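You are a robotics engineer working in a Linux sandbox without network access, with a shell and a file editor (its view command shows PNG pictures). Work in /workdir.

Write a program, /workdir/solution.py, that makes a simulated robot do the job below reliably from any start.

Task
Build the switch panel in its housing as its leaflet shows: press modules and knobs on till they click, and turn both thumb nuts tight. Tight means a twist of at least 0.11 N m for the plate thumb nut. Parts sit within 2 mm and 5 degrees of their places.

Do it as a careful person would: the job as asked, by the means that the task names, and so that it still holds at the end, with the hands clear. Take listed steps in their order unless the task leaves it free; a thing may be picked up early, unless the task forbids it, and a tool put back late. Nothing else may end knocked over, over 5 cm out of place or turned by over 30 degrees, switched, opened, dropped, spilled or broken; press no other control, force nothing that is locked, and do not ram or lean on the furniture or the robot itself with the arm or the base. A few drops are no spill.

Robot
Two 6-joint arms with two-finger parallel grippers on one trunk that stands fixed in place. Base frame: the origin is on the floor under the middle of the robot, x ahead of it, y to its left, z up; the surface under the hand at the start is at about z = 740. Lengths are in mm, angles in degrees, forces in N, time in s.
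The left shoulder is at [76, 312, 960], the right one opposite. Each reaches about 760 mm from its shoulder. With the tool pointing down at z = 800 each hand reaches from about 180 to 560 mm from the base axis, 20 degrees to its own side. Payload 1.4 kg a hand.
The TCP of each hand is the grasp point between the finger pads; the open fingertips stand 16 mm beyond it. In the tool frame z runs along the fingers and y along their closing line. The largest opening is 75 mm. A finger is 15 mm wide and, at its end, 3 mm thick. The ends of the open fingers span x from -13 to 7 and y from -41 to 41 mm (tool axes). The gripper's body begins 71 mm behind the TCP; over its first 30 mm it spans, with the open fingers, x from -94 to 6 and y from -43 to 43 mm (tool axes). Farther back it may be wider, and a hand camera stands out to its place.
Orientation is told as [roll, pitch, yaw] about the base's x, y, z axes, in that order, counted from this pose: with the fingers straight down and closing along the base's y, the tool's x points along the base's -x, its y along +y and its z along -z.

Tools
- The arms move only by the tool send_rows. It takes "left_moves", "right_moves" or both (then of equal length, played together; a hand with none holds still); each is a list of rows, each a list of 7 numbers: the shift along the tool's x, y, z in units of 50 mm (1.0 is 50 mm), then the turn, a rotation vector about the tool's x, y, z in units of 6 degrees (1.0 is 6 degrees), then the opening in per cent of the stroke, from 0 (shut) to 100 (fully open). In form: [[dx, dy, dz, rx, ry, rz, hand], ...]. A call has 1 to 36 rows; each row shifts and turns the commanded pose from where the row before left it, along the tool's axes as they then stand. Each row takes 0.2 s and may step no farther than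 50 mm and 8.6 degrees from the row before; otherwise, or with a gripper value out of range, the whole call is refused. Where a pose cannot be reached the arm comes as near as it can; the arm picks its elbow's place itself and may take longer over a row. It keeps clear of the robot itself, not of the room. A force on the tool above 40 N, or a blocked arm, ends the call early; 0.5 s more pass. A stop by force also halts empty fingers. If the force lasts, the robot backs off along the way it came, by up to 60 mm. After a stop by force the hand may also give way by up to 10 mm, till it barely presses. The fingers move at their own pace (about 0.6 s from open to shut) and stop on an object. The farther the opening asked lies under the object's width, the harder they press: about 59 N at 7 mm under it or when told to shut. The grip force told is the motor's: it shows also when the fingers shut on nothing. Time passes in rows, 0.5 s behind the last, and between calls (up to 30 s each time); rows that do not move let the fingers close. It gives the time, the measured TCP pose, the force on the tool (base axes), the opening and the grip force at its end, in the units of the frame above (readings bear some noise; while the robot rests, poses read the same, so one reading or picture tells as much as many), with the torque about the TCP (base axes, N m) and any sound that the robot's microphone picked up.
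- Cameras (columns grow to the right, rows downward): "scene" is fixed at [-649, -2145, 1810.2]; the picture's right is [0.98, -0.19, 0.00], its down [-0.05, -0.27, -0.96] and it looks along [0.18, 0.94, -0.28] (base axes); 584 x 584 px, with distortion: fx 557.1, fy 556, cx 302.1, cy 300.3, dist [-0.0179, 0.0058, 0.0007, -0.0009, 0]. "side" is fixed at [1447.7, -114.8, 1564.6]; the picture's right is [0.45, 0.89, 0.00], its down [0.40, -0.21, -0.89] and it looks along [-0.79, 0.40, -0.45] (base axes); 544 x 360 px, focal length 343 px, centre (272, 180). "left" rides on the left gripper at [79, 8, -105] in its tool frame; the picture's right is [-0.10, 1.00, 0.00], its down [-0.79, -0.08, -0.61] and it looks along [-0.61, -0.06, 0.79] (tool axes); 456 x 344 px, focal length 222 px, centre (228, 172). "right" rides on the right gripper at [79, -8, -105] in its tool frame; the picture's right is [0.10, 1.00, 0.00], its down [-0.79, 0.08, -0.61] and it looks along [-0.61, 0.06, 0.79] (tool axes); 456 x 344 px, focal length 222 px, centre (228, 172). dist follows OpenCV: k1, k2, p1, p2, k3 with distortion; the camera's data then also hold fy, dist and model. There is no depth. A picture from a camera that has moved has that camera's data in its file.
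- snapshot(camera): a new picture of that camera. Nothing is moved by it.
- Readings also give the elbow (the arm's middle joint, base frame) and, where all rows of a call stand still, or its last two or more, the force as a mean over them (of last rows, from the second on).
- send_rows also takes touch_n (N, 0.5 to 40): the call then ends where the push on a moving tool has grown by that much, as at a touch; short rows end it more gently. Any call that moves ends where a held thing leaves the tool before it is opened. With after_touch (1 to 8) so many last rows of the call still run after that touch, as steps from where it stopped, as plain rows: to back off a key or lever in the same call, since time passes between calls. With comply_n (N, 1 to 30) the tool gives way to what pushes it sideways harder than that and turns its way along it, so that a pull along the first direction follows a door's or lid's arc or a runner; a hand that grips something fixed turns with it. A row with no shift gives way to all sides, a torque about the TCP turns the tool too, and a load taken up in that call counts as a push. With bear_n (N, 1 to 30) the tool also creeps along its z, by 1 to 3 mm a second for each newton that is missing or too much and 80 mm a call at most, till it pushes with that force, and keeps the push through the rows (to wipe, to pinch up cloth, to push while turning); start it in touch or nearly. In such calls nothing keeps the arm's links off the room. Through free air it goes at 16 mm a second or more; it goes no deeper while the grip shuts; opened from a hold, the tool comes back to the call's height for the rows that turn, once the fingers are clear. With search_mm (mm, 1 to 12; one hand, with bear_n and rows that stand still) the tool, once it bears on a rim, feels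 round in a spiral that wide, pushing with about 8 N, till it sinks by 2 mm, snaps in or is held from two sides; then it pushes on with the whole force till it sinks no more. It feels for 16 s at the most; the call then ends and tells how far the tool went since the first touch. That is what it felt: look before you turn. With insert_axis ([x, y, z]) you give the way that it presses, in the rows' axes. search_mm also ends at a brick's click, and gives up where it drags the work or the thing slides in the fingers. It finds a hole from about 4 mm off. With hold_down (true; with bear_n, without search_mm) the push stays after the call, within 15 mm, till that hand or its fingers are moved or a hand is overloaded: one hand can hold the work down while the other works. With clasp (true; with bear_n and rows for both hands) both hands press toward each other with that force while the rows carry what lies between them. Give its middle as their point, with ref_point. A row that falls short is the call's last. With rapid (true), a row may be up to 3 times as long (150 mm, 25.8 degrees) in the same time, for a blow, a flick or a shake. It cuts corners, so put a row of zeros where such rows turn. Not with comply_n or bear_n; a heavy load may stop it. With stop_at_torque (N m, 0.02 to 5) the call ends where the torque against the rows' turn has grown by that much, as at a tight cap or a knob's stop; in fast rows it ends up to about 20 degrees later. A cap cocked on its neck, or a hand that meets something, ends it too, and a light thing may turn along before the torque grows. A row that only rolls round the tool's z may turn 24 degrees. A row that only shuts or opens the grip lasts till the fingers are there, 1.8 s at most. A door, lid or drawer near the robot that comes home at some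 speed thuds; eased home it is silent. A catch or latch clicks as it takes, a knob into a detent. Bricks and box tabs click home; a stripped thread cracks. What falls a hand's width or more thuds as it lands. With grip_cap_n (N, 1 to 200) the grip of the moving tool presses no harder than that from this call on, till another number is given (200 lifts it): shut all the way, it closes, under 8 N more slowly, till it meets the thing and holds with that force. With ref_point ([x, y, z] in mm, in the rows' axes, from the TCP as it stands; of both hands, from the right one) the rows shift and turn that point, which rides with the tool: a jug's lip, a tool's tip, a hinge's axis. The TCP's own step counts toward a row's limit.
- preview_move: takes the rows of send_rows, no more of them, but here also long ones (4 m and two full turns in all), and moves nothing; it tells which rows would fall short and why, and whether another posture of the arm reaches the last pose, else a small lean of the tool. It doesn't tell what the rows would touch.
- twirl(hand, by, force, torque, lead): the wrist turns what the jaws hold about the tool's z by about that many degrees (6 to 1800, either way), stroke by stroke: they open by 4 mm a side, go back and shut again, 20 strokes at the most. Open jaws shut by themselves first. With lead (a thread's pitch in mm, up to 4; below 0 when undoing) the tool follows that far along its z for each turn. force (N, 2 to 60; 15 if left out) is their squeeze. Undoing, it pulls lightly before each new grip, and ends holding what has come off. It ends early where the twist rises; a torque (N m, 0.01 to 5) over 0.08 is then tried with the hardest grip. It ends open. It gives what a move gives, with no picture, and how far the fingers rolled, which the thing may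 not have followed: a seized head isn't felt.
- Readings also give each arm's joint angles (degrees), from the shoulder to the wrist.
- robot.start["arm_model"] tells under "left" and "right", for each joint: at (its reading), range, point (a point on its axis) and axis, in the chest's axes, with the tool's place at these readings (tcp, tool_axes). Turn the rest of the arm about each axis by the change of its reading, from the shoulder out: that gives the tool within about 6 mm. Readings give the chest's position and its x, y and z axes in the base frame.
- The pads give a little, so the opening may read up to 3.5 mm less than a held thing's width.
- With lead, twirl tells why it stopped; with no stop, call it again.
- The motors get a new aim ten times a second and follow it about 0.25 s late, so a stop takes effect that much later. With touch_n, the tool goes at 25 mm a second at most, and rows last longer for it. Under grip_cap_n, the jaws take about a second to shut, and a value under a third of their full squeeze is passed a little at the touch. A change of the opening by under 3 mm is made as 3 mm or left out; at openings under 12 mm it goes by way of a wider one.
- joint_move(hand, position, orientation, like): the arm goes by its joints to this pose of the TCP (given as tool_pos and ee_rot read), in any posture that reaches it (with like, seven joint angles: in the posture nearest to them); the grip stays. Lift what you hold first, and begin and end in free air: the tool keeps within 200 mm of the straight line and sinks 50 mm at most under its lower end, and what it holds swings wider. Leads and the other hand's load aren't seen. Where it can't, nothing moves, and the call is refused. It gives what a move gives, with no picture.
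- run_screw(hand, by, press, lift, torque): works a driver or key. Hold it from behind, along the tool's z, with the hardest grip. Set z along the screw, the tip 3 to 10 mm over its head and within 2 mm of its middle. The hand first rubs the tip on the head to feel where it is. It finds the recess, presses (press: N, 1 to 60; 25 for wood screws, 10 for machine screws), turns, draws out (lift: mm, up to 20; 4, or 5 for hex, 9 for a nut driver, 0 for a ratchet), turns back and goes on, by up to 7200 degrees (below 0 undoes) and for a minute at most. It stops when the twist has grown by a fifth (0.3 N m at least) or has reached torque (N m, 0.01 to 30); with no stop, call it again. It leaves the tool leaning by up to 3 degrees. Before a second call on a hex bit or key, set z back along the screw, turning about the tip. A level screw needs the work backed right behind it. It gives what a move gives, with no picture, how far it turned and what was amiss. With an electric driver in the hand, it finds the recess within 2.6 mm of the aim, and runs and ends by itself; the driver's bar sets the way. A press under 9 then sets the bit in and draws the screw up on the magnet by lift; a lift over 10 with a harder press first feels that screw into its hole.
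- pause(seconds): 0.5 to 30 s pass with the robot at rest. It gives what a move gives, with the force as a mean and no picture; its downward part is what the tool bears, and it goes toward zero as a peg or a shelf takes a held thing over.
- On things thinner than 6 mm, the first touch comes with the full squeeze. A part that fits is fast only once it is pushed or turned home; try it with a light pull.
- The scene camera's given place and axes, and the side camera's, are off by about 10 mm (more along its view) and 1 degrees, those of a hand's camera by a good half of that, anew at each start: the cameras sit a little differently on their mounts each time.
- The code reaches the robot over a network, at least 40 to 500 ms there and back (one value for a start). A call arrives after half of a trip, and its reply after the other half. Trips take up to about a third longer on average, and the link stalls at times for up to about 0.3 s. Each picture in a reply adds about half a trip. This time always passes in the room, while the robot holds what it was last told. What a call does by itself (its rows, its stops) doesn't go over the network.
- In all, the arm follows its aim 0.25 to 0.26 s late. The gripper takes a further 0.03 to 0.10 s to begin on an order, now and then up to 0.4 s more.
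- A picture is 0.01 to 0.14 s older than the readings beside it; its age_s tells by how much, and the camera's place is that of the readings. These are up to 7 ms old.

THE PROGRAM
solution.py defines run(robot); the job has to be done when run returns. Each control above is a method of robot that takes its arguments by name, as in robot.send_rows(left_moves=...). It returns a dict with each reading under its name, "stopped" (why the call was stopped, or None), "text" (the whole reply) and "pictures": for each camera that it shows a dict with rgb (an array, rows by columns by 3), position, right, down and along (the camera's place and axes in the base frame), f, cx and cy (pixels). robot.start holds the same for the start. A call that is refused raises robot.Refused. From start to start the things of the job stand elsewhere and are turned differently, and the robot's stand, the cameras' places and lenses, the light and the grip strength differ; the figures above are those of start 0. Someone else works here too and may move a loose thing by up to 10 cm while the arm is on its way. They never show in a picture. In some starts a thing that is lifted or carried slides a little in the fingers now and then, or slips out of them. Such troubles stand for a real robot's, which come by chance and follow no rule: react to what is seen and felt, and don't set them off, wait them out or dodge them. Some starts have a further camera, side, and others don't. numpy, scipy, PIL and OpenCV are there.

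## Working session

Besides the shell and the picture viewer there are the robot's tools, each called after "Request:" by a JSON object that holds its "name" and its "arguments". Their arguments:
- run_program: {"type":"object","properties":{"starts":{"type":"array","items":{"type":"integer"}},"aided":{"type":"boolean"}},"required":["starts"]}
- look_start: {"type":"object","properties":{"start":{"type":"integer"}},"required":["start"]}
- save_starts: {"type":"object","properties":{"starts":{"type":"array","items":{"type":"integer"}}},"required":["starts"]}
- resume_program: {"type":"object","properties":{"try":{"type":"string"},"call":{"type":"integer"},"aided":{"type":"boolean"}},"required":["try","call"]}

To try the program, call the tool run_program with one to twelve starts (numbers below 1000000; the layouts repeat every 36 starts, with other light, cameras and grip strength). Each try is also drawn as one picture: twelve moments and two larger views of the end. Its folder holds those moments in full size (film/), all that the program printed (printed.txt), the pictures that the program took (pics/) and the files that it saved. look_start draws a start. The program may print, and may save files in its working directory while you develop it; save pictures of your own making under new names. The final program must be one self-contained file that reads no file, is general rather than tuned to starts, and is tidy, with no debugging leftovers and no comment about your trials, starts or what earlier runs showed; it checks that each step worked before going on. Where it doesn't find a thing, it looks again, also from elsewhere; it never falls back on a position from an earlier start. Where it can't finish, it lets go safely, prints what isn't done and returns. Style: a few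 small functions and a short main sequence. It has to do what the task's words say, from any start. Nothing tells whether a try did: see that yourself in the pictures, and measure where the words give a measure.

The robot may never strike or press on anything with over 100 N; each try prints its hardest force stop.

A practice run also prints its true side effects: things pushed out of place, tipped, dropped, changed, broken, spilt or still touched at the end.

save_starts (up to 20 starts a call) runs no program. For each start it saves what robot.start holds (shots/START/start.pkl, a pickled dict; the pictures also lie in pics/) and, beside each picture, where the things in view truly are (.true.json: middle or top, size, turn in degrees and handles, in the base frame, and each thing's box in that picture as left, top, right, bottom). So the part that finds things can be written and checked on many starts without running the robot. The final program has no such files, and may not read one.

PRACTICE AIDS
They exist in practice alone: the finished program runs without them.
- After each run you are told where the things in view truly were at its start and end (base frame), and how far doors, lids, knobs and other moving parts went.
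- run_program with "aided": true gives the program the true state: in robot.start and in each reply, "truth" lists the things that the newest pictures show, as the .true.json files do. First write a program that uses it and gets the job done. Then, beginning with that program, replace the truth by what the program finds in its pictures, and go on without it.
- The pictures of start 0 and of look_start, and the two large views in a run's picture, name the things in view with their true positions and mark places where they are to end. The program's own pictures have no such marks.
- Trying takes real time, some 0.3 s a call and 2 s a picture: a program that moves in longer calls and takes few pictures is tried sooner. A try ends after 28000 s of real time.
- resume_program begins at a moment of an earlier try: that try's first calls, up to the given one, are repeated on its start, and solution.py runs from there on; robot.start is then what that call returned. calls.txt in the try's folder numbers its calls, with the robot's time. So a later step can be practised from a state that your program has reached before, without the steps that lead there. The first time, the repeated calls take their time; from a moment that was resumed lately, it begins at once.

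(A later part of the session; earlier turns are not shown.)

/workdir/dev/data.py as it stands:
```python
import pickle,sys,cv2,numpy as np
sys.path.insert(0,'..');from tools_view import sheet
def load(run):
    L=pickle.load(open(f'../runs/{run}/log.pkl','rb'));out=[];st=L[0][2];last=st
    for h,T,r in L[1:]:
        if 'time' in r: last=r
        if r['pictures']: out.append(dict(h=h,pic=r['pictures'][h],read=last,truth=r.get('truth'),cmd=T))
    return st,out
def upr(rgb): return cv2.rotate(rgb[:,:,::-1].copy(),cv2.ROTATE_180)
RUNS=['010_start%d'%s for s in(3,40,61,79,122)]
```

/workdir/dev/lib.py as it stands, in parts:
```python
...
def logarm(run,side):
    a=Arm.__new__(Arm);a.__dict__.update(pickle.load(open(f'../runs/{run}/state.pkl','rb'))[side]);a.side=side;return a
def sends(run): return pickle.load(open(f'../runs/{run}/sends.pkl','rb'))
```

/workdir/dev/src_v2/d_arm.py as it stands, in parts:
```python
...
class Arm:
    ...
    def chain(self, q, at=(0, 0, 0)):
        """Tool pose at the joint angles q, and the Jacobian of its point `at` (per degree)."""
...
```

Request:
{"name": "run_program", "arguments": {"starts": [140,169]}}

```text
start 140: the program ran to its end; ended at 2274 s after 1067 calls; force stops 0; side effects: none; picture: runs/023_start140/film.png
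truly, at the start (base frame, mm): brass cover plate middle [590.0, -185.0, 760.0], turned -90.0 degrees; black dimmer module middle [673.0, 203.0, 764.0], turned -57.0 degrees; white switch module middle [340.0, 180.0, 760.0], turned -123.0 degrees; blue dimmer module middle [433.0, 147.0, 764.0], turned -92.0 degrees; red switch module middle [461.0, 298.0, 760.0], turned -118.0 degrees; yellow dimmer module middle [562.0, 186.0, 764.0], turned -54.0 degrees; green switch module middle [564.0, 273.0, 760.0], turned -110.0 degrees; plate thumb nut middle [430.0, -20.0, 755.0], turned -97.0 degrees; plate thumb nut middle [425.0, -58.0, 755.0], turned -90.0 degrees; black dimmer knob middle [424.0, -96.0, 756.0], turned -86.0 degrees; blue dimmer knob middle [425.0, -162.0, 756.0], turned -90.0 degrees; yellow dimmer knob middle [425.0, -214.0, 756.0], turned -90.0 degrees; water pipe leaflet middle [420.0, 696.0, 873.0], turned 180.0 degrees
truly, at the end (base frame, mm): brass cover plate middle [560.0, 30.0, 792.0], turned -90.0 degrees; black dimmer module middle [594.0, 61.0, 783.0], turned -90.0 degrees; white switch module middle [594.0, 30.0, 779.0], turned -91.0 degrees; blue dimmer module middle [594.0, -1.0, 783.0], turned -90.0 degrees; red switch module middle [526.0, 61.0, 779.0], turned -90.0 degrees; yellow dimmer module middle [526.0, 30.0, 783.0], turned -91.0 degrees; green switch module middle [526.0, -1.0, 779.0], turned -90.0 degrees; plate thumb nut middle [560.0, 90.0, 794.0], turned -112.0 degrees; plate thumb nut middle [560.0, -30.0, 794.0], turned -134.0 degrees; black dimmer knob middle [424.0, -96.0, 756.0], turned -86.0 degrees; blue dimmer knob middle [512.0, -31.0, 796.0], turned 127.0 degrees; yellow dimmer knob middle [526.0, 30.0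, 806.0], turned -68.0 degrees; copper lock lever middle [415.0, -530.0, 757.0], turned -90.0 degrees; black lock lever middle [470.0, -530.0, 757.0], turned -90.0 degrees; brass lock lever middle [525.0, -530.0, 757.0], turned -90.0 degrees; dead bolt middle [600.0, -506.0, 748.0], turned -90.0 degrees
Not done: the blue knob is not in its place
2273.4

start 169: the program ran to its end; ended at 626 s after 312 calls; force stops 0; side effects: none; picture: runs/023_start169/film.png
truly, at the start (base frame, mm): brass cover plate middle [640.0, -135.0, 760.0], turned -90.0 degrees; blue dimmer module middle [480.0, 115.0, 764.0], turned -67.0 degrees; red switch module middle [599.0, 391.0, 760.0], turned -71.0 degrees; green switch module middle [472.0, 266.0, 760.0], turned -69.0 degrees; plate thumb nut middle [475.0, 30.0, 755.0], turned -93.0 degrees; plate thumb nut middle [481.0, -22.0, 755.0], turned -87.0 degrees; black dimmer knob middle [475.0, -60.0, 756.0], turned -90.0 degrees; blue dimmer knob middle [475.0, -112.0, 756.0], turned -90.0 degrees; yellow dimmer knob middle [475.0, -164.0, 756.0], turned -90.0 degrees; copper lock lever middle [465.0, -480.0, 757.0], turned -90.0 degrees; black lock lever middle [520.0, -480.0, 757.0], turned -90.0 degrees; brass lock lever middle [575.0, -480.0, 757.0], turned -90.0 degrees; water pipe leaflet middle [470.0, 746.0, 873.0], turned -180.0 degrees; dead bolt middle [650.0, -455.0, 748.0], turned -90.0 degrees
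truly, at the end (base frame, mm): brass cover plate middle [640.0, -135.0, 760.0], turned -90.0 degrees; black dimmer module middle [644.0, 111.0, 783.0], turned -90.0 degrees; white switch module middle [644.0, 80.0, 779.0], turned -90.0 degrees; blue dimmer module middle [644.0, 49.0, 783.0], turned -90.0 degrees; red switch module middle [576.0, 111.0, 779.0], turned -90.0 degrees; yellow dimmer module middle [576.0, 80.0, 783.0], turned -90.0 degrees; green switch module middle [576.0, 49.0, 779.0], turned -90.0 degrees; plate thumb nut middle [475.0, 30.0, 755.0], turned -93.0 degrees; plate thumb nut middle [481.0, -22.0, 755.0], turned -87.0 degrees; black dimmer knob middle [475.0, -60.0, 756.0], turned -90.0 degrees; blue dimmer knob middle [475.0, -112.0, 756.0], turned -90.0 degrees; yellow dimmer knob middle [475.0, -164.0, 756.0], turned -90.0 degrees; copper lock lever middle [465.0, -480.0, 757.0], turned -90.0 degrees; brass lock lever middle [575.0, -480.0, 757.0], turned -90.0 degrees; dead bolt middle [650.0, -455.0, 748.0], turned -90.0 degrees
Not done: the cover plate could not be picked up
625.8
```

```bash
cd /workdir && awk '/===== cover/{f=1} f' runs/023_start140/notes.txt | cut -c1-190
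```

```text
 444  45 ===== cover plate
 453  46 spot 65 0.35 [2.1 -2. 1.7 0. 0. -0.2]
 461  47 spot 30 0.35 [-0.2 0.7 -0. 0. 0. 0. ]
 473  47 down 1 [0.1 0.2 2. 0. -0. -0.1] lean 36
 474  48 spot 0 0.34 [-0.8 0.3 -0.4 0. 0. 0.1]
 481  48 settle 1
 484  48 shut right 69.40
 490  49 measure 0.96 [0.2 0.2 0.1 -0.3 -0. 0. ] 0.79 [2. -3.3 1.6 0.3 0.1 -0.2] off [-10.3 4.6 30.3 -0.8 1. 0.8]
 514  50 measure 0.93 [0.1 -0. 0.2 -0.1 -0.8 -0. ] 0 [0. 0. 0. 0. 0. 0.] off [0.6 -0.7 12.7 0.1 -0.9 0.4]
 518  50 settled 99 2 [0.9 0.3 16.8 1. -1.3 -0.5]
 519  50  landed [0. -0.9 -1.1 0.6 -0.9 -0.5]
 521  50  feel 0 [-0.4 -1.3 -1.8 0.5 -0.8 -0.5]
 524  50  feel 1 [0.6 -2. -2.2 0.1 -0.9 -0.6]
 526  50  feel 2 [0.8 -2.1 -2.1 0.1 -1. -0.6]
 529  50  feel 3 [0.9 -2.2 -2.1 0. -1. -0.6]
 531  50  feel 4 [2.5 -1.6 -1.9 0.2 -1.4 -0.6]
 534  50  feel 5 [2.5 -1.7 -2. 0. -1.2 -0.7]
 536  50  feel 6 [2.7 -1.6 -1.8 0.1 -1.3 -0.7]
 543  51 measure 0.97 [0.1 -0. 0.1 -0.1 -0.1 -0.1] 0.79 [0. 2.6 0.3 0.5 0. -0.2] off [3.2 -1.4 19.6 -0.2 -0.2 0.3]
 551  51 settled 3 4 [2.3 0.4 16.6 0.5 0.2 -0.2]
 553  51  landed [2.5 -0.9 -1.6 -0.1 0.4 -0.4]
 554  51  feel 0 [2. -1.3 -2.8 -0.2 0.6 -0.4]
 557  51  feel 1 [2.3 -1.2 -2.6 -0.2 0.5 -0.4]
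 559  51  feel 2 [2.3 -1.4 -2.6 -0.2 0.5 -0.4]
 562  51  feel 3 [2.3 -1.4 -2.4 -0.2 0.5 -0.4]
 564  51  feel 4 [2.9 -1. -2.2 -0.4 0.7 -0.4]
 567  51  feel 5 [2.7 -1.3 -2.1 -0.2 0.4 -0.4]
 569  51  feel 6 [2.9 -1.3 -2.2 -0.1 0.3 -0.4]
 575  52 measure 0.98 [-0. 0. 0.1 -0.1 0.1 -0. ] 0.91 [-5.3 -1.2 2.4 -0.1 -0.5 0. ] off [6.1 1. 15.8 1.1 0.6 -0.1]
 597  52 settled 2 99 [-2. -0.8 12.2 0.7 0.9 -0.5]
 598  52  landed [-2. -0.8 -1.9 0.7 0.9 -0.5]
 600  52  feel 0 [-2.5 -1.2 -2.7 0.6 1. -0.5]
 602  52  feel 1 [-2.1 -1. -2.8 0.6 1. -0.5]
 605  52  feel 2 [-1.6 -1.3 -3. 0.4 1. -0.6]
 607  52  feel 3 [2.3 -0.8 -4.7 0.2 0.4 -0.9]
 610  52  feel 4 [3.5 -0.4 -4.8 0.4 -0.1 -0.8]
 612  52  feel 5 [3.8 -0.5 -6.7 0.3 -0.2 -0.7]
 614  52  press 5 [4.6 -0.5 5.7 -0.2 -0.1 0.2] [-13.3 -8.5 5.3] set()
 616  52  press 8 [2.9 -0.2 -4.9 -0.3 0.5 0.5] [-6.7 -4.7 5.8] set()
 623  52 pressed [4. -0.1 -2.5 0.1 -0.3 0.4] set()
 629  53 ===== thumb nut
 638  54 spot 65 0.10 [3.3 -1.5 2.8 0. 0.1 0.3]
 641  55 spot 30 0.17 [-0.8 0.7 0.5 -0. 0. -0. ]
 647  55 down 1 [-1.1 -0.8 0.1 0.2 0.5 -0.1] lean 32
 647  56 spot 0 0.09 [-1. 0.8 0.1 0. -0. 0. ]
 651  56 settle 2
 653  56 shut left 17.40
 659  57 measure 0.97 [0.1 -0.1 -0.2 -0. -0. -0. ] 0.74 [0.4 -0.9 -0.9 -0.2 -0.2 -0.1] off [-1.9 3.9 23. 0.2 0.5 0.4]
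 665  58 measure 0.90 [0.2 -0.1 -0.1 -0. -0. 0. ] 0.76 [0.7 -0.3 2.3 -0.2 -0.2 -0.1] off [0.9 0.3 14.6 -0.2 0. 0.2]
 668  58 settled 2 1 [1.2 0. 14.3 -0.4 -0.1 0.4]
 669  58  landed [0.7 0. 1.2 -0.4 0.2 0.4]
 671  58  feel 0 [-0.8 0. -2.1 -0.4 0.6 0.4]
 678  59 measure 0.91 [0.1 -0. 0.1 -0. -0.1 -0. ] 0.75 [-0.4 0.4 0.3 -0.2 -0.2 0.1] off [5.3 -0.8 16.3 0.3 -0.5 0. ]
 682  59 settled 3 2 [3.3 0.1 15.2 0.6 -0. -0.2]
 684  59  landed [2.7 0.1 3.2 0.6 0.2 -0.2]
 685  59  feel 0 [0.3 0.1 -2.8 0.6 0.9 -0.2]
 691  60 measure 0.97 [0.1 -0.1 0.1 -0. -0. -0. ] 0.74 [0.4 0.4 -2.5 -0.1 -0. -0. ] off [-0.3 -0.8 20. 0.4 -1. -0.2]
 695  60 settled 2 2 [-0.2 0.2 15.5 0.6 -0.8 0. ]
 697  60  landed [-1.3 0.2 0.9 0.6 -0.4 0. ]
 698  60  feel 0 [-3.1 0.2 -5.3 0.6 0.3 0. ]
 698  60 seat [-3.1 0.2 5.2 0.6 0.3 0. ]
 726  60  stroke 30 17.20 [1.3 1.4 1.5 1.2] [-1.5 0.3 -2.3 0.7 0.3 0.1] [-11.6 2.5 0.9]
 748  60  stroke 30 17.40 [1.3 1.1 1.3 1.4] [-1. -0.5 -0.3 0.5 0.4 0.1] [-11.1 1.5 1.2]
 768  60  stroke 30 17.90 [1. 0.7 1.1 1.2] [-0.1 -2. -0.2 -0.1 -0.1 -0. ] [-10.7 2.7 1.5]
 787  60  stroke 30 17.70 [1. 1.4 1.3 1. ] [0.1 -2.6 -0.9 -0.1 -0.2 -0.1] [-11.2 2. 1. ]
 807  60  stroke 30 16.90 [1. 1.4 1.5 1.4] [0.3 -2.5 -0.7 0. 0. -0.2] [-11.3 2.5 1.3]
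 826  60  stroke 30 16.90 [1. 1.7 1.2 1.3] [-0.7 -0.8 -1.1 0.5 0.1 -0.3] [-10.6 2.9 2.3]
 846  60  stroke 30 17.40 [1. 1.3 1.9 1.4] [-0.5 -1.4 -0.7 0.1 0.2 -0.4] [-10.8 1.5 1.3]
 866  60  stroke 30 17.90 [1.3 1.1 1.3 1.3] [-0.6 -0.9 -1. 0.1 0.1 -0.3] [-8.1 0.2 1.2]
 886  60  stroke 30 17.70 [1.1 1.2 1.6 1.3] [-0.2 -1.5 -0.1 0.2 0.3 -0.4] [-11.8 1.6 1.1]
 905  60  stroke 30 16.90 [1.3 1.4 1.5 1. ] [0.1 -2.5 -1.2 -0.1 -0.1 -0.1] [-11.4 1.5 1.1]
 924  60  stroke 30 16.90 [1.1 1.1 0.9 1.2] [-0.1 -1.9 -0.4 0.1 0.2 -0.4] [-11.5 1.4 2.1]
 943  60  stroke 30 16.90 [1.4 1.5 1.3 1.1] [0. -1.7 -1. 0. 0.2 -0.4] [-9.9 0.9 1.2]
 963  60  stroke 30 17.40 [1.3 0.9 1. 1. ] [-0.4 -1.2 -0.8 0.2 0.3 -0.4] [-11.1 2. 1.8]
 982  60  stroke 30 17.70 [1. 1.2 1.1 1.4] [-0.8 -0.5 -1.4 0.2 0.7 -0.3] [-11.5 2.3 1.1]
1003  60  stroke 30 17.90 [1.2 1.4 1.1 1.5] [-0.8 0. -1.8 0.2 0.5 -0.7] [-11.9 1.7 1.4]
1023  60  stroke 30 16.60 [1. 1.4 1. 1.3] [0.5 -2.8 -0.1 -0.6 0.1 -0.4] [-10.5 1.4 1.3]
1042  60  stroke 30 16.90 [1.4 1.4 1.4 1.1] [0.2 -2.2 -1.6 -0.3 0.2 -0.6] [-10.5 0.3 -0.3]
1062  60  stroke 30 16.90 [1.3 1.2 0.9 1.4] [0.5 -2.4 -1.6 -0.5 0.2 -1. ] [-11.2 1. 0. ]
1082  60  stroke 30 16.90 [1.2 1.3 1.3 1.2] [-0.1 -1.2 -1. -0.2 0.5 -0.8] [-11.4 1.2 0.8]
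1102  60  stroke 30 16.90 [1.1 1.2 1.3 1.3] [0. -1.1 -1.8 -0. 0.7 -0.7] [-11.3 1.8 0.5]
1121  60  stroke 30 16.60 [1.3 1.4 1.1 1.3] [0.4 -2.5 -1. -0.2 0.3 -0.8] [-10. 0.7 1.5]
1141  60  stroke 30 16.90 [1.3 1.6 1.1 1.1] [-0.1 -1. -1.1 -0.2 0.4 -0.7] [-10.3 1.5 0.7]
1161  60  stroke 30 16.90 [1.4 1.2 1.1 1. ] [-0.1 -1.2 -0.1 -0.1 0.4 -0.7] [-10.9 2.6 1.2]
1180  60  stroke 30 16.90 [0.9 1.2 1.5 1.3] [0.2 -1.5 -1. -0.2 0.3 -0.9] [-11.8 0.9 1.3]
1200  60  stroke 30 16.60 [1.3 0.9 1.3 1.9] [0.5 -1.9 -0.3 -0.4 0.7 -0.7] [-9.5 0.2 -0.3]
1220  60 STOP stopped in row 4 (left hand): the held thing left the tool; the commanded pose is now the measured one [0.1 0. 0.6]
1220  60  stroke 30 0.00 [2.8 1.5 2.9 -0.1] [6.3 -2.9 8.3 -1. -1. 2.8] [0.1 0. 0.6]
1241  60 STOP stopped in row 7 (left hand): the held thing left the tool; the commanded pose is now the measured one [-0.6 0.4 0.2]
1245  60  stroke 38 0.00 [4.5 0.1 1.3 1.3] [9.2 -5.4 5.5 -0.9 -2.4 -0.5] [-8.6 1.1 1. ]
1267  60  stroke 46 17.40 [5.3 3. 2.7 3.6] [1.8 -4.8 -0.6 -0.7 -0.3 0.4] [-10.9 0.7 0.2]
1273  61 ===== thumb nut
1283  62 spot 65 0.25 [2.3 -34. -3. 0.1 0.5 0.4]
1286  63 spot 30 0.25 [-1.4 -0.3 -0.1 -0. 0. -0. ]
1296  63 down 3 [0.3 0. 0.4 -0.5 0.4 -0. ] lean 32
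1296  64 spot 0 0.27 [0.1 -1. 0.2 0. -0. 0. ]
1305  64 settle 5
1307  64 shut right 17.40
1313  65 measure 0.94 [-0.2 0.1 -0.3 0. -0. 0. ] 0.79 [3.4 1.5 -4.3 -0.1 -0. 0.6] off [-5.4 2.3 25.3 -0.5 -0.1 0.2]
1324  66 measure 0.94 [0. 0.1 -0.1 0. -0. -0. ] 0.79 [-0.2 0.8 0.2 -0.1 0. 0.2] off [0.3 -0.9 16.6 0.1 0. -0.2]
1326  66 settled 5 1 [0.6 0.2 14. 0.3 0.1 0.1]
1328  66  landed [-1.6 0.2 -3.3 0.3 0.8 0.1]
1329  66  feel 0 [-2. 0. -7. 0.3 1.1 0.1]
1329  66 seat [-2. 0. 3.5 0.3 1.1 0.1]
1357  66  stroke 30 16.90 [1.2 1.2 1.1 1.1] [0.8 -1.3 0.9 -0. 0.3 0.3] [-11.5 -9.1 1.4]
1378  66  stroke 30 16.90 [1.1 0.8 1.1 0.9] [1.9 -1.6 2.6 -0.1 -0. 0.2] [-11.3 -9.2 1.8]
1398  66  stroke 30 17.40 [0.7 1.2 1.2 1. ] [0.7 -1.3 1.5 -0.1 0.2 0.2] [-12.4 -9. 1.9]
1420  66  stroke 30 17.90 [1.1 1.4 1.1 0.6] [-0.4 -1.1 1.1 -0.2 0.3 0.3] [-13. -9.1 2. ]
1440  66  stroke 30 17.70 [1.1 1.2 1. 1.1] [1.4 -1.4 1.3 -0.2 -0. 0.2] [-11.7 -8.8 1.7]
1471  66  stroke 30 16.90 [1. 1.1 0.8 1. ] [1. -1.2 1.2 -0. 0.3 -0.1] [-11.3 -10.1 1.4]
1495  66  stroke 30 16.90 [0.9 1.1 1. 1. ] [0.7 -1.2 0.6 0. 0.2 0.3] [-12. -8.4 0.3]
1517  66  stroke 30 16.90 [1. 1. 1.2 1. ] [1.3 -1.4 0.1 -0.2 0.1 0.1] [-11.3 -9.8 1.4]
1537  66  stroke 30 16.90 [0.9 1.2 1.3 1.2] [1.6 -1.7 1.9 -0. 0.2 -0.1] [-12.2 -8.9 2. ]
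1558  66  stroke 30 16.90 [1.2 0.8 1.3 0.9] [2. -1.5 -0.3 0. -0. -0. ] [-7.5 -6. 1. ]
1599  66  stroke 30 16.90 [1. 1.4 0.9 1. ] [2.3 -1.3 5.7 -0.2 -0.5 0.1] [-10.5 -8.2 2.1]
1626  66  stroke 30 17.70 [1.6 1.1 1.1 1.1] [-1. -1.1 0.2 -0.2 0.4 0.5] [-10.5 -8.9 1.6]
1646  66  stroke 30 17.90 [1.1 1.1 1. 1.2] [-1.1 -0.8 -1.2 -0.5 0.5 0.5] [-12.5 -9.4 1.9]
1666  66  stroke 30 16.90 [0.8 1. 1.1 0.8] [0.8 -1. -1.9 -0.2 0.4 0.1] [-10.7 -8.6 -0.1]
1686  66  stroke 30 16.90 [0.8 0.8 1.1 1.2] [-0.3 -1.1 0.1 -0.4 0.2 0.4] [-10.7 -8.4 1.5]
1706  66  stroke 30 16.90 [0.7 0.8 1. 1.2] [0.2 -1.2 0.8 -0.2 0.1 0.5] [-9.6 -6.6 2.1]
1727  66  stroke 30 16.90 [1.2 0.8 0.9 1.1] [2.2 -1.5 0.4 -0.3 -0.2 -0. ] [-12.1 -9.6 1.8]
1748  66  stroke 30 16.90 [1.1 0.9 0.8 1.3] [0.9 -1.1 0.3 -0.2 0. 0.5] [-10.6 -8.9 0.7]
1768  66  stroke 30 17.40 [0.5 0.9 1.1 0.9] [0.9 -1.1 -0.9 -0.2 0.1 0.1] [-11. -9.7 0.1]
1789  66  stroke 30 17.70 [0.8 1. 1.1 1. ] [1.2 -1.4 2.6 -0.2 -0.2 0.6] [-12.3 -8.7 1.3]
1809  66  stroke 30 17.70 [0.9 1.1 1.4 1. ] [-0.1 -0.9 1.2 -0.2 0.3 0.5] [-12.8 -8.9 1.7]
1829  66  stroke 30 16.60 [1.1 1.1 1.2 0.7] [0.1 -1.2 0.3 -0.1 0.1 0.4] [-12.1 -8.9 0.7]
1849  66  stroke 30 16.60 [1.1 1.2 1.3 0.9] [1.1 -1.1 0.5 -0.1 0.1 0.2] [-12.2 -9.9 1.3]
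1869  66  stroke 30 17.40 [1.2 0.8 1.1 0.9] [-0.4 -1.1 -1.5 -0.5 0.4 0.6] [-11. -9.6 0.9]
1890  66  stroke 30 17.90 [1.3 0.7 1.6 0.8] [-0. -1.2 0.1 -0.4 0.3 0.5] [-11.6 -9.5 0.6]
1911  66  stroke 30 17.40 [1.4 0.8 2.7 3.2] [3.6 -1.7 1.1 0.1 -0.5 1.1] [-8.9 -7.4 0.7]
1927  66 STOP stopped in row 6 (right hand): the held thing left the tool; the commanded pose is now the measured one [0.9 -0.1 0. ]
1932  66  stroke 38 0.00 [2.6 -0.1 1.6 1. ] [-1.8 1. 6.2 0.4 -0.6 0.7] [-10. -7.6 1.9]
1955  66 STOP stopped in row 3 (right hand): the held thing left the tool; the commanded pose is now the measured one [9.5 5.8 1.9]
1955  66  stroke 46 0.00 [2.4 5.4 3.9 -0.7] [-2.9 -1.7 6.9 -0.4 -0.5 16.1] [9.5 5.8 1.9]
1961  67 ===== yellow knob
1965  68 spot 65 0.15 [0.8 2. 0.4 0.1 -0. -0.4]
1968  69 spot 30 0.19 [-1.4 -0.7 0.2 0. 0. -0. ]
1976  69 down 2 [-3.4 -0. 1.1 0.2 -0.4 1.3] lean 32
1979  70 spot 0 0.17 [0.6 -0.1 -0.4 -0. -0. 0. ]
1991  70 settle 7
1993  70 shut right 22.40
2000  71 measure 0.88 [0.5 -0.3 -0.1 0. -0. 0. ] 0.87 [0.5 0.2 0. 0.1 0. -0.1] off [-3.9 9.7 18.9 0.2 0.6 1.2]
2012  72 measure 0.97 [-0.1 0. 0. -0. -0. -0. ] 0.82 [0.4 0.1 1.2 0.2 -0. -0.1] off [1.7 0.1 14.6 -0.6 -1.5 -0.2]
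2033  72 settled 5 99 [-4.2 -0. 8.6 -0.6 -0.1 -0.3]
2034  72  landed [-4.5 -0. -2.6 -0.6 -0.2 -0.3]
2036  72  feel 0 [-5. -0. -3.5 -0.6 0. -0.3]
2058  73 measure 0.84 [-0.3 -0.2 0.3 0. -0. -0. ] 0.82 [0.3 0.6 0.2 0.3 -0.2 0. ] off [2.7 -1. 16.3 -0.2 -1.1 -0.3]
2079  73 settled 12 99 [6.1 0. 18. -0. -2.1 0.2]
2081  73  landed [3.7 0. -2.7 -0.1 -1.2 0.2]
2082  73  feel 0 [2.9 -0.1 -3.4 -0.1 -1. 0.2]
2084  74 measure 1.00 [0.5 0.3 -0.1 -0. 0. 0. ] 0.89 [-0.5 0.3 -0.2 0.3 -0.1 0.1] off [0.1 -0.4 17.3 0. 0.1 -0. ]
2095  74 settled 0 6 [-1.5 -0.1 13.1 -0.6 0.4 0.3]
2097  74  landed [-4.1 -0.1 -2.3 -0.6 1. 0.3]
2098  74  feel 0 [-4.6 -0.1 -3.2 -0.6 1.1 0.3]
2102  75 measure 0.97 [0.3 0.2 -0.1 -0. -0. -0. ] 0.85 [-0.4 -0.6 -1.4 0.2 0. -0. ] off [3.5 1.7 19.1 -0.1 -1. 0.2]
2110  75 settled 1 4 [0.7 1.5 14.1 -0. -0.6 0. ]
2111  75  landed [-1.5 1.5 -1.8 -0. -0.1 0. ]
2113  75  feel 0 [-2. 1.5 -2.5 -0. 0. 0. ]
2117  76 measure 0.84 [-0. -0.1 0.1 -0. -0. -0. ] 0.87 [0.5 0. 1.4 0.4 -0.1 0. ] off [2.9 -1. 16.8 0.4 -0.8 -0.5]
2119  76 settled 1 1 [0.9 -1.4 14.2 0.2 -0.5 -0.1]
2121  76  landed [-1.7 -1.2 -2.8 0.1 0.3 -0.1]
2122  76  feel 0 [-2.3 -1.2 -3.6 0.1 0.4 -0.1]
2129  77 measure 0.90 [-0. -0.1 0.1 0. -0. -0. ] 0.86 [-0.1 0.1 -0.7 0.3 -0.1 -0. ] off [6.1 -0.8 17.7 0. -0.3 -0.1]
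2140  77 settled 3 6 [5.4 -0.2 15.7 0.3 -0.2 -0.2]
2142  77  landed [0.2 -0.2 -6.2 0.3 0.7 -0.2]
2143  77  feel 0 [-0.3 -0.2 -11.6 0.3 1. -0.2]
2145  77  press 8 [-0. -0.4 0.9 -0.2 -0.6 0.1] [9.2 6.2 2.1] set()
2147  77  press 13 [-0.9 -0.1 -0.5 -0.3 -0.5 0.3] [8.6 4.8 5.6] set()
2149  77  press 18 [-3. -0.3 -2.4 -0.6 -0.1 0.3] [4.7 3.4 9.4] set()
2150  77   ['heard: snap']
2150  77  press 23 [-4.1 0.4 -4.5 -0.6 0.2 0.4] [-0.8 -2.1 12.5] {'snap'}
2156  77 pressed [1. 0.6 -0.2 -0.5 -0.9 0.3] {'snap'}
2161  78 ===== blue knob
2170  79 spot 65 0.26 [0.9 -2.1 8.9 0.1 0. 0.4]
2173  80 spot 30 0.06 [-1.8 -0.3 0.4 0. -0. 0. ]
2181  80 down 2 [2.7 -2.9 4.8 -0.3 0.3 -0.6] lean 32
2191  81 spot 0 0.06 [-0.2 0.5 -0. 0. -0. 0. ]
2191  81 settle 0
2194  81 shut left 22.60
2200  82 measure 0.97 [-0.2 -0.3 0.1 -0. -0. -0. ] 0.51 [4.6 0.6 9. 0.1 -0.6 -0.5] off [-1.5 -6. 52.1 -0.6 -0.7 -0.5]
2223  83 measure 1.00 [0.1 -0.1 -0.1 -0. -0. -0. ] 0.88 [-3.2 -3.6 -2.5 -0.3 0.2 -0.4] off [-2.9 4.6 36.8 0.7 -0.8 0.4]
2244  83 settled 99 99 [1.3 -0.1 18.5 -0.6 -0.7 -0.1]
2246  83  landed [-2.1 -0.1 5.6 -0.6 0.3 -0.1]
2247  83  feel 0 [-8.9 -0.1 -4.2 -0.7 1.9 -0.1]
2250  83  press 8 [-11.3 1. 5.3 1.2 0.4 0.5] [12. -5.1 2.8] set()
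2251  83  press 13 [-12.2 0.2 3.4 1.2 -0.1 0.5] [8.7 -2.5 6.6] set()
2253  83  press 18 [-13.7 -0.3 1.3 1.3 -0.2 0.4] [9.3 -3.4 9.9] set()
2255  83  press 23 [-16.4 -0.5 -2.1 1.3 0.1 0.4] [4.5 -1.6 14.4] set()
2256  83  press 28 [-24.2 -1.2 -10.9 1.3 1.8 0.3] [-1.3 0.9 15.7] set()
2258  83  press 32 [-26.4 -1.8 -14.9 1.3 2. 0.2] [4.6 -1.6 20.8] set()
2265  83 pressed [-5.3 -8. 55.2 0.7 -1.4 -0.6] set()
```

```bash
cd /workdir && head -32 runs/023_start169/notes.txt | cut -c1-150; awk '/===== cover/{f=1} f' runs/023_start169/notes.txt | cut -c1-170
```

```text
   2  -1 mount True
  35   5 calibrated right 5 [-0. 0.4 -0.4 0.6 -1.6 -0.2] [605.8 88.7 783. ] 1.04
  38   6 survey blue module 0.38 [-131.5 40.9 -45.7] 23.85
  38   6 survey white module 0.05 [169.8 277.6 -42.6] 67.55
  38   6 survey black module 0.08 [75. 203.1 -40.4] -31.18
  38   6 survey cover plate 0.21 [26.7 -212.9 -32.1] 0.25
  38   6 survey thumb nut 0.27 [-138.1 -47.9 -35.4] -1.04
  38   6 survey thumb nut 0.27 [-138.1 -47.9 -35.4] -1.04
  38   6 survey yellow knob 0.23 [-135.3 -243.3 -38.9] -1.04
  38   6 survey blue knob 0.28 [-136.5 -190.3 -37.3] -1.04
  38   6 survey black knob 0.24 [-135.9 -137.6 -37.9] -1.04
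  44   7 survey white module 0.33 [-95.2 266.5 -40.1] -15.76
  44   7 survey green module 0.03 [-141.3 190.6 -40.3] -24.62
  44   7 survey yellow module 0.10 [-55.2 158.7 -41.7] -17.14
  44   7 survey red module 0.09 [-13.5 317.8 -40.6] -16.47
  49   8 survey yellow module 0.44 [-56.7 156. -41.9] 11.58
  56  10 survey green module 0.08 [-142.5 188.4 -41. ] -34.87
  59  10 mount True
  81  15 calibrated left 5 [0. 0.1 0. 0.5 0.5 0.7] [610.2 79.1 783. ] -0.20
  85  16 survey black module 0.11 [77. 201.8 -43.4] 0.19
  85  16 survey green module 0.30 [-141. 185.5 -44.3] 19.85
  89  17 survey black module 0.13 [82.5 206.9 -44.8] -2.04
  89  17 survey red module 0.40 [-10.1 314.7 -45. ] 19.94
  89  17 ===== blue module
  92  18 spot 65 0.34 [2.6 -6. 3. 0. 0. -0.6]
  95  19 spot 30 0.38 [-0.3 0.5 0.5 0. 0. 0.1]
 101  19 down 1 [0.4 -1.4 0.5 0. 0.2 0.2] lean 40
 103  20 spot 0 0.37 [-0.6 -0.7 0.3 0. 0. -0.1]
 103  20 settle 0
 107  20 shut left 20.00
 113  21 measure 0.91 [0.3 -0.2 0.5 0.1 -0.1 0. ] 0.97 [0.6 0.9 2.7 0. -0.2 0.3] off [-2.2 -0.6 38.5 0.1 0.5 -0.1]
 128  22 measure 0.88 [-0.1 0. 0.1 0.1 -0.1 0. ] 0.97 [-0.1 -0.9 0.6 0.1 -0.2 -0.1] off [1.2 0.5 28.4 0.2 -0.4 0.1]
 434  47 ===== cover plate
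 443  48 spot 65 0.29 [2.6 -4.2 1.7 0. 0. -0.3]
 450  49 spot 30 0.01 [-0.6 0.5 0.1 0. 0. -0.1]
 461  49 down 1 [-1.1 0.4 -0.4 -0.2 0. -0.3] lean 53
 461  50 spot 0 -0.65 [-636. 138.8 -752.7 0. 0. -0.8]
 467  51 survey cover plate 0.24 [26.8 -212.9 -32.5] 0.24
 473  52 spot 65 0.29 [2.3 -4.1 1.9 0. 0. -0.4]
 480  53 spot 30 0.02 [-0.3 0.5 -0. 0. 0. -0. ]
 491  53 down 1 [-0.5 -0.7 1.2 -0.2 0.1 -0.3] lean 53
 491  54 spot 0 -0.65 [-636.1 138.9 -752.4 0. 0. -0.8]
 497  55 survey cover plate 0.21 [27.3 -213.5 -32.5] 0.17
 503  56 spot 65 0.32 [1.8 -3.5 1.9 0. 0. -0.4]
 511  57 spot 30 0.06 [-0.3 0.1 0.2 0. 0. 0. ]
 521  57 down 1 [0. 0.1 3.3 -0. 0.1 -0. ] lean 53
 525  58 spot 0 -0.65 [-636.1 139.2 -752.6 0. 0. -0.9]
 531  59 survey cover plate 0.21 [27.3 -213. -32.4] 0.21
 537  60 spot 65 0.30 [1.8 -4.2 1.9 0. 0. -0.4]
 544  61 spot 30 0.06 [-0.2 0.5 0. 0. 0. 0. ]
 554  61 down 1 [-0.1 0.1 1.9 -0.1 0.4 0. ] lean 53
 554  62 spot 0 -0.65 [-636.1 139.1 -752.5 0. 0. -0.9]
 561  63 survey cover plate 0.24 [26.8 -213.1 -32.2] 0.21
 567  64 spot 65 0.30 [2.4 -4.3 1.8 0. 0. -0.4]
 574  65 spot 30 0.07 [-0.1 0.5 -0.2 0. 0. 0. ]
 585  65 down 1 [0.8 0.3 2.7 0. -0.4 0.2] lean 53
 586  66 spot 0 -0.65 [-636.4 139.2 -752.4 0. 0. -0.9]
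 593  67 survey cover plate 0.24 [27.2 -212.9 -32.5] 0.24
 599  68 spot 65 0.30 [2. -4.2 2. 0. 0. -0.4]
 606  69 spot 30 0.03 [-0.5 0.1 -0.1 0. 0. -0.1]
 617  69 down 1 [0.6 0. 0.9 0.2 -0.1 -0.2] lean 53
 617  70 spot 0 -0.65 [-636. 139.3 -752.4 0. 0. -0.8]
```

```bash
cd /workdir/dev && cat > s1.py <<'E'
from lib import *
S=sends(sys.argv[1]);side=sys.argv[2];t0,t1=map(float,sys.argv[3:5]);step=int(sys.argv[5]) if len(sys.argv)>5 else 1
for s in [s for s in S if s['side']==side and t0<s['time']<t1][::step]:
    a=s['aims'][-1] if len(s['aims']) else s['a0']
    print('%d n%d'%(s['time'],len(s['aims'])),'dq',s['q']-s['q0'],'h',np.int32(s['heading']*1.01),'aim-q',a-s['q'],'band',s['band'][[1,2,3]],'c',s['centre'][[1,2,3]])
E
python s1.py 023_start140 left 600 1280 24 | sed 's/  */ /g'; echo; python s1.py 023_start140 left 2161 2246 | sed 's/  */ /g'
```

```text
638 n11 dq [ 48.59 24.84 -1.11 -55.61 0.32 6.57] h [ 1 1 -1 -1 1 -1] aim-q [ 0.08 1.2 -1.22 -0.82 0.35 -0.55] band [1.46 0.8 0.62] c [-0.02 -0.4 -0.16]
687 n1 dq [-0.18 -3. 2.17 -1.07 -0.33 0.8 ] h [-1 -1 1 -1 -1 1] aim-q [-0.25 -1.06 0.05 -0.33 -0.77 0.54] band [1.3 0.91 0.7 ] c [-0.49 -0.36 -0.35]
741 n5 dq [ -2.03 -3.63 7.53 -10.04 -9.66 -20.6 ] h [-1 -1 1 -1 -1 -1] aim-q [-0.22 -1.5 1.43 -1.68 -1.27 -0.87] band [1.47 0.76 0.91] c [-0.28 -0.17 -0.41]
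801 n5 dq [ -2.16 -3.92 8.03 -10.6 -10.27 -20.34] h [-1 -1 1 -1 -1 -1] aim-q [-0.05 -1.45 0.92 -0.3 -1.1 -0.63] band [1.49 0.76 1.02] c [-0.26 -0.16 -0.27]
860 n4 dq [ -2.26 -3.84 7.81 -10.31 -10.36 -20.84] h [-1 -1 1 -1 -1 -1] aim-q [-0.04 -1.28 0.69 -0.57 -0.75 -0.19] band [1.53 0.83 1.06] c [-0.2 -0.26 -0.23]
918 n4 dq [ -2.24 -4. 8.09 -10.59 -10.45 -20.78] h [-1 -1 1 -1 -1 -1] aim-q [ 0.04 -1.43 1.08 -0.7 -0.68 -0.01] band [1.44 0.6 0.86] c [-0.32 0.03 -0.46]
976 n5 dq [ -2.49 -3.48 6.84 -9.19 -11. -21. ] h [-1 -1 1 -1 -1 -1] aim-q [ 0.03 -1.58 1.37 -1.42 -0.57 -0.21] band [1.5 0.71 0.95] c [-0.25 -0.11 -0.37]
1033 n0 dq [ 0.06 0.24 -0.51 0.67 0.65 0.35] h [ 1 1 -1 1 1 1] aim-q [ 0.78 0.91 -0.19 0.25 0.37 1.32] band [1.43 0.61 0.96] c [-0.33 0.01 -0.34]
1093 n0 dq [ 0.05 0.23 -0.52 0.71 0.37 0.52] h [ 1 1 -1 1 1 1] aim-q [ 0.83 1.1 -0.67 0.65 0.51 1.38] band [1.48 0.79 1.19] c [-0.27 -0.2 -0.07]
1152 n0 dq [-0.01 0.23 -0.63 0.47 0.08 0.02] h [ 1 1 -1 1 1 1] aim-q [ 1.07 1.23 -0.58 0.7 0.77 1.67] band [1.48 0.78 1.17] c [-0.27 -0.19 -0.1 ]
1210 n0 dq [-0.05 0.07 -0.48 0.72 0.19 -0.01] h [ 1 1 -1 1 1 1] aim-q [ 1.1 1.2 -0.36 0.4 0.54 1.95] band [1.49 0.78 1.2 ] c [-0.25 -0.19 -0.05]
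1267 n5 dq [ -1.83 3.56 -7.19 8.89 -10.61 -19.93] h [-1 1 -1 1 -1 -1] aim-q [-0.53 1.41 -0.75 2.23 -0.18 -1.9 ] band [1.49 0.79 1.05] c [-0.26 -0.2 -0.32]

2170 n15 dq [ 59.03 46.41 -37.69 -42.15 -0.28 5.05] h [ 1 1 -1 -1 0 -1] aim-q [-0.13 0.89 -0.62 -0.22 0.25 -0.93] band [1.62 0.82 1.06] c [-0.42 -0.17 -0.31]
2173 n1 dq [-0.97 6.88 -6.14 1.09 0.02 -0.02] h [-1 1 -1 1 0 0] aim-q [-0.35 0.31 -0.27 0.45 0.27 -0.13] band [1.55 0.76 0.92] c [-0.5 -0.09 -0.13]
2176 n4 dq [ 0.02 3.7 -5.85 0.96 -0.02 -0. ] h [ 0 1 1 -1 0 0] aim-q [ 0.09 0.32 1.66 -0.92 0.24 0.33] band [1.41 0.66 0.86] c [-0.67 0.04 -0.2 ]
2178 n1 dq [-0.01 1.09 -0.06 -0.23 -0.06 0.31] h [ 0 1 0 -1 -1 1] aim-q [-0.12 0.13 0.67 -1.41 -0.88 0.64] band [1.33 0.8 0.83] c [-0.77 0.22 -0.17]
2180 n1 dq [-0.14 -0.26 0.11 -0.82 -0.72 -0.84] h [ 0 -1 0 -1 -1 -1] aim-q [ 0.02 -2.61 0.5 -0.78 -0.39 -0.51] band [1.25 0.8 0.9 ] c [-0.87 0.22 -0.26]
2181 n1 dq [ 0.21 1.07 -0.19 -0.19 0.09 0.08] h [0 1 0 0 0 0] aim-q [-0.06 0.66 0.41 0.01 -0.02 0.01] band [1.27 0.8 0.83] c [-0.9 0.22 -0.18]
2183 n1 dq [-0.02 0.02 -0.01 0.06 0. 0.73] h [0 1 0 1 0 1] aim-q [-0.05 0.78 0.22 1.27 -0.03 0.6 ] band [1.27 0.8 0.83] c [-0.9 0.22 -0.18]
2185 n1 dq [-0.03 -0.12 0.26 0.77 -0.02 -0.37] h [ 0 1 0 1 0 -1] aim-q [-0.01 1.14 -0.05 0.83 -0. -0.77] band [1.37 0.8 0.98] c [-0.78 0.22 -0. ]
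2186 n1 dq [-0.03 0.2 -0.1 -0.7 0.02 0.07] h [ 0 1 0 -1 0 0] aim-q [ 0.02 1.02 0.32 -0.7 -0.03 -0.43] band [1.45 0.8 0.95] c [-0.69 0.22 -0.03]
2188 n1 dq [ 0.01 0.12 -0.11 0.19 -0.04 -0.07] h [0 1 0 1 0 0] aim-q [ 0.01 1. 0.33 1.13 0.01 -0.35] band [1.47 0.8 0.9 ] c [-0.66 0.22 0.03]
2190 n1 dq [-0.02 -0.18 0.21 0.67 0.03 0.31] h [0 0 0 1 0 1] aim-q [ 0.02 0.29 0.01 0.79 -0.01 0.63] band [1.48 0.8 0.94] c [-0.65 0.22 0.07]
2191 n1 dq [ 0. 0.38 -0.13 -0.24 0.04 -0.25] h [ 0 1 0 -1 0 -1] aim-q [ 0.02 0.8 0.34 -1.19 -0.05 -0.82] band [1.48 0.8 0.9 ] c [-0.65 0.22 0.03]
2194 n0 dq [-0.06 0.26 -0.54 0.31 0.01 -0.22] h [ 0 1 0 -1 0 -1] aim-q [ 0.02 0.74 0.47 -1.26 -0.04 -0.65] band [1.46 0.8 0.95] c [-0.68 0.22 -0.04]
2197 n6 dq [ -0.16 -5.59 -13.12 18.62 -0.1 -0.3 ] h [ 0 -1 -1 1 0 -1] aim-q [ 0.18 -2.02 -0.56 0.59 0.06 -0.49] band [1.46 0.8 0.95] c [-0.68 0.22 -0.04]
2200 n12 dq [-22.43 12.58 -24.18 10.58 -0.1 0.66] h [ 0 -1 1 -1 0 1] aim-q [-0.68 -4.51 12.45 -9.41 -0.09 0.67] band [1.46 0.8 0.95] c [-0.68 0.22 -0.04]
2202 n1 dq [-0.11 0.84 -1.74 1.38 0.49 -0.15] h [-1 -1 1 -1 1 0] aim-q [-0.76 -4. 11.02 -9.7 0.77 -0.74] band [1.6 0.94 1.1 ] c [-0.85 0.39 -0.22]
2204 n1 dq [ 0.24 -15.02 34.07 -17.57 1.03 -0.49] h [ 0 -1 1 -1 1 -1] aim-q [-0.44 -1.8 3.92 -7.07 0.66 -0.56] band [1.6 0.94 1.1 ] c [-0.85 0.39 -0.22]
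2206 n1 dq [ 0.19 10.5 -17.38 8.88 -0.04 0.3 ] h [ 0 1 -1 1 0 1] aim-q [-0.63 -0.03 2.17 -5.15 0.28 0.6 ] band [1.46 1.09 1.24] c [-0.68 0.57 -0.4 ]
2207 n1 dq [-0.2 1.24 -3.97 0.15 -0.92 -0.04] h [-1 1 0 -1 -1 0] aim-q [-0.94 -0.47 4.24 -6.7 -0.47 0.32] band [1.31 0.94 1.1 ] c [-0.85 0.74 -0.57]
2209 n1 dq [-0.09 2.13 -5.41 2.77 0.06 0.27] h [-1 1 0 -1 0 1] aim-q [-1.09 -1. 5.68 -7.08 -0.28 0.52] band [1.17 0.94 1.24] c [-1.03 0.74 -0.75]
2211 n1 dq [-0.45 3.3 -7.55 4.25 -0.08 -0.12] h [-1 1 0 -1 0 0] aim-q [-0.93 -2.08 7.82 -8.09 -0.2 0.36] band [1.03 0.94 1.39] c [-1.2 0.74 -0.92]
2213 n1 dq [ -0.02 -11.23 23.78 -11.85 -0.05 -0.11] h [ 0 -1 1 -1 0 -1] aim-q [-0.53 -2.83 5.14 -7.36 -0.17 -0.72] band [0.88 0.94 1.53] c [-1.38 0.74 -1.1 ]
2214 n1 dq [ 0.22 4.53 -10.51 3.58 0.04 -0.11] h [ 0 1 -1 0 0 0] aim-q [-0.77 -0.21 3.41 -5.69 -0.26 -0.24] band [0.92 1.09 1.67] c [-1.42 0.92 -1.28]
2216 n1 dq [ 0.11 3.16 -5.79 3.42 0.05 0.32] h [ 0 1 0 -1 0 1] aim-q [-0.88 -1.52 6.41 -7.57 -0.31 0.56] band [0.98 0.94 1.67] c [-1.35 1.1 -1.28]
2218 n1 dq [-0.06 3.28 -7.81 4.13 -0.04 -0.04] h [ 0 1 0 -1 0 0] aim-q [-0.83 -2.4 8.43 -8.26 -0.27 0.26] band [0.83 0.94 1.82] c [-1.53 1.1 -1.45]
2220 n1 dq [ -0.29 -13.15 27.57 -13.23 -0.1 0.24] h [ 0 -1 1 -1 0 0] aim-q [-0.54 -1.65 3.77 -7.07 -0.17 0.02] band [0.69 0.94 1.96] c [-1.7 1.1 -1.63]
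2221 n1 dq [ 0.15 6.19 -14.09 8.92 0.01 -0.65] h [ 0 1 -1 1 0 -1] aim-q [-0.7 0.23 2.93 -5.51 -0.23 -0.47] band [0.54 1.09 2.11] c [-1.53 1.27 -1.8 ]
2223 n1 dq [ 0.01 1.35 -1.47 -1.29 0.03 0.28] h [ 0 1 0 -1 0 1] aim-q [-0.71 0.52 2.44 -6.97 -0.26 0.72] band [0.69 0.94 1.96] c [-1.35 1.45 -1.98]
2226 n1 dq [ 0.01 1.57 -1.59 -0.39 -1.46 0.15] h [ 0 1 0 -1 -1 1] aim-q [-0.75 0.43 2.57 -5.9 -0.52 0.71] band [0.83 0.94 2.11] c [-1.18 1.45 -2.16]
2227 n1 dq [ 0.05 0.33 -0.07 -0.36 0.02 -0.12] h [ 0 1 0 -1 0 0] aim-q [-0.8 1.2 1.04 -4.86 -0.22 0.43] band [0.96 0.94 2.25] c [-1.02 1.45 -2.33]
2229 n1 dq [-0.07 0.8 -1.33 0.52 0.02 0.03] h [ 0 1 0 -1 0 0] aim-q [-0.73 0.81 2.31 -5.47 -0.24 0.41] band [1.1 0.94 2.3 ] c [-0.84 1.45 -2.39]
2231 n1 dq [ 0.17 2.02 -3.47 2.76 0.06 -0.13] h [ 0 1 0 0 0 -1] aim-q [-0.91 -0.36 4.45 -6.55 -0.3 -0.63] band [1.18 0.94 2.44] c [-0.75 1.45 -2.56]
2232 n1 dq [-0.07 2.57 -5.97 2.1 0.03 -0.03] h [ 0 1 0 -1 0 -1] aim-q [-0.83 -1.61 6.94 -7.61 -0.33 -0.66] band [1.05 0.94 2.44] c [-0.91 1.45 -2.56]
2234 n1 dq [ 0.05 -0.06 0.05 1.32 -0.1 -0.07] h [0 1 1 0 0 0] aim-q [-0.88 0.09 4.07 -5.31 -0.23 -0.2 ] band [0.9 0.94 2.5 ] c [-1.09 1.45 -2.74]
2236 n1 dq [-0.22 -6.27 15.39 -8.23 -0.17 0.31] h [ 0 -1 1 -1 0 0] aim-q [-0.66 -3.88 5.89 -7.89 -0.06 -0.58] band [1. 1.09 2.5 ] c [-0.97 1.62 -2.74]
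2238 n1 dq [ 0. -0.05 -2.05 -0.8 0.33 -0.12] h [ 0 0 0 -1 1 0] aim-q [-0.66 -1.95 4.46 -6.58 0.68 -0.31] band [1.14 1.23 2.5 ] c [-1.15 1.8 -2.92]
2239 n1 dq [ 0.04 0.62 -0.02 5.32 -0.04 -0.23] h [ 0 1 0 1 0 -1] aim-q [-0.69 0.41 2.44 -5.61 0.33 -0.62] band [1.14 1.23 2.5 ] c [-1.15 1.8 -3.09]
2241 n1 dq [ 0.04 0.09 -0.31 -3.78 0.06 0.01] h [ 0 1 0 -1 0 0] aim-q [-0.73 0.43 2.73 -6.8 0.27 -0.28] band [1.21 1.23 2.36] c [-1.07 1.8 -3.27]
2243 n1 dq [ 0.03 0.73 -1.06 -0.19 0.03 0.37] h [ 0 1 0 -1 0 1] aim-q [-0.76 0.17 3.47 -6.81 0.27 0.51] band [1.29 1.23 2.5 ] c [-0.96 1.8 -3.44]
2244 n1 dq [-0.04 -0.11 0.19 -0.18 0.02 -0.12] h [ 0 1 0 -1 0 -1] aim-q [-0.72 0.7 2.23 -6.1 0.27 -0.77] band [1.26 1.23 2.5 ] c [-1. 1.8 -3.62]
```

```bash
cd /workdir/dev && cat > s2.py <<'E'
from lib import *
S=sends('023_start140');a=logarm('023_start140','left')
for s in [s for s in S if s['side']=='left' and 2196<s['time']<2203]:
    print(s['q0'],s['a0'])
    for x in s['aims']: print('   ',x,a.chain(x)[0][:3,3])
    print('->',s['q'],a.chain(s['q'])[0][:3,3],s['force'])
print(a.limits)
E
python s2.py; grep -n "" ../runs/023_start140/calls.txt | awk '$2>2195 && $2<2205'; ls ../runs/023_start140 ../runs/023_start140/film
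```

```text
[52.01 62.6  58.6  25.66 87.48 -1.57] [52.03 63.34 59.06 24.41 87.44 -2.22]
    [52.03 58.73 56.94 29.11 87.44 -2.36] [ 421.64 -173.02  823.47]
    [52.03 57.46 55.49 31.82 87.44 -2.36] [ 421.09 -172.31  840.17]
    [52.03 56.42 53.63 34.73 87.44 -2.36] [ 420.54 -171.6   856.86]
    [52.03 55.63 51.31 37.84 87.44 -2.36] [ 419.98 -170.89  873.54]
    [52.03 55.13 48.44 41.2  87.44 -2.36] [ 419.41 -170.16  890.22]
    [52.03 54.99 44.91 44.87 87.44 -2.36] [ 418.84 -169.43  906.89]
-> [51.85 57.01 45.47 44.28 87.38 -1.87] [ 418.6 -167.   884.4] [-0.8 -0.1 -3.7]
[51.85 57.01 45.47 44.28 87.38 -1.87] [52.03 54.99 44.91 44.87 87.44 -2.36]
    [49.21 53.78 48.04 42.56 87.29 -2.56] [ 440.47 -150.39  903.71]
    [46.88 53.36 48.83 42.19 87.11 -2.53] [ 457.29 -134.11  903.7 ]
    [44.54 53.31 48.92 42.15 86.91 -2.53] [ 474.14 -117.87  903.76]
    [42.21 56.9  46.71 44.25 86.72 -2.51] [487.4  -98.35 878.19]
    [39.89 57.61 45.37 44.97 86.59 -2.43] [503.96 -81.92 878.08]
    [37.58 58.75 43.22 45.99 86.58 -2.23] [520.91 -65.57 878.07]
    [35.31 60.43 40.03 47.51 86.57 -1.89] [537.79 -49.29 878.05]
    [33.07 62.81 35.46 49.7  86.65 -1.35] [554.68 -32.94 878.  ]
    [30.87 66.48 28.31 53.19 86.85 -0.7 ] [571.65 -16.37 877.91]
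    [28.72 74.03 13.28 60.42 87.19 -0.54] [588.39   1.16 877.61]
    [28.73 66.49 27.08 50.72 87.19 -0.55] [595.4   -2.78 889.31]
    [28.74 65.09 33.74 45.46 87.19 -0.54] [595.71  -3.05 872.27]
-> [29.42 69.6  21.29 54.87 87.28 -1.21] [589.8  -7.2 885. ] [-1.   1.   0.7]
[29.39 69.33 21.78 54.66 87.28 -1.1 ] [28.74 65.09 33.74 45.46 87.19 -0.54]
    [28.51 66.16 31.06 46.35 88.54 -1.99] [603.     1.48 876.02]
-> [29.28 70.16 20.04 56.04 87.77 -1.25] [589.81  -3.8  884.6 ] [-4.   2.1  0.1]
[[-148.  173.]
 [ -88.  118.]
 [   2.  175.]
 [ -88.   88.]
 [   2.  178.]
 [-118.  118.]]
1024:1024 2197.2 s send_rows
1025:1025 2200.1 s send_rows
1026:1026 2200.5 s snapshot
1027:1027 2202.6 s send_rows
1028:1028 2204.4 s send_rows
../runs/023_start140:
calls.txt
film
film.png
log.pkl
notes.txt
pics
printed.txt
sends.pkl
solution.py
state.pkl
state1.pkl
state10.pkl
state2.pkl
state3.pkl
state4.pkl
state5.pkl
state6.pkl
state7.pkl
state8.pkl
state9.pkl

../runs/023_start140/film:
00_0s.png
01_58s.png
02_129s.png
03_211s.png
04_330s.png
05_514s.png
06_781s.png
07_963s.png
08_1192s.png
09_1468s.png
10_1902s.png
11_2274s.png
```

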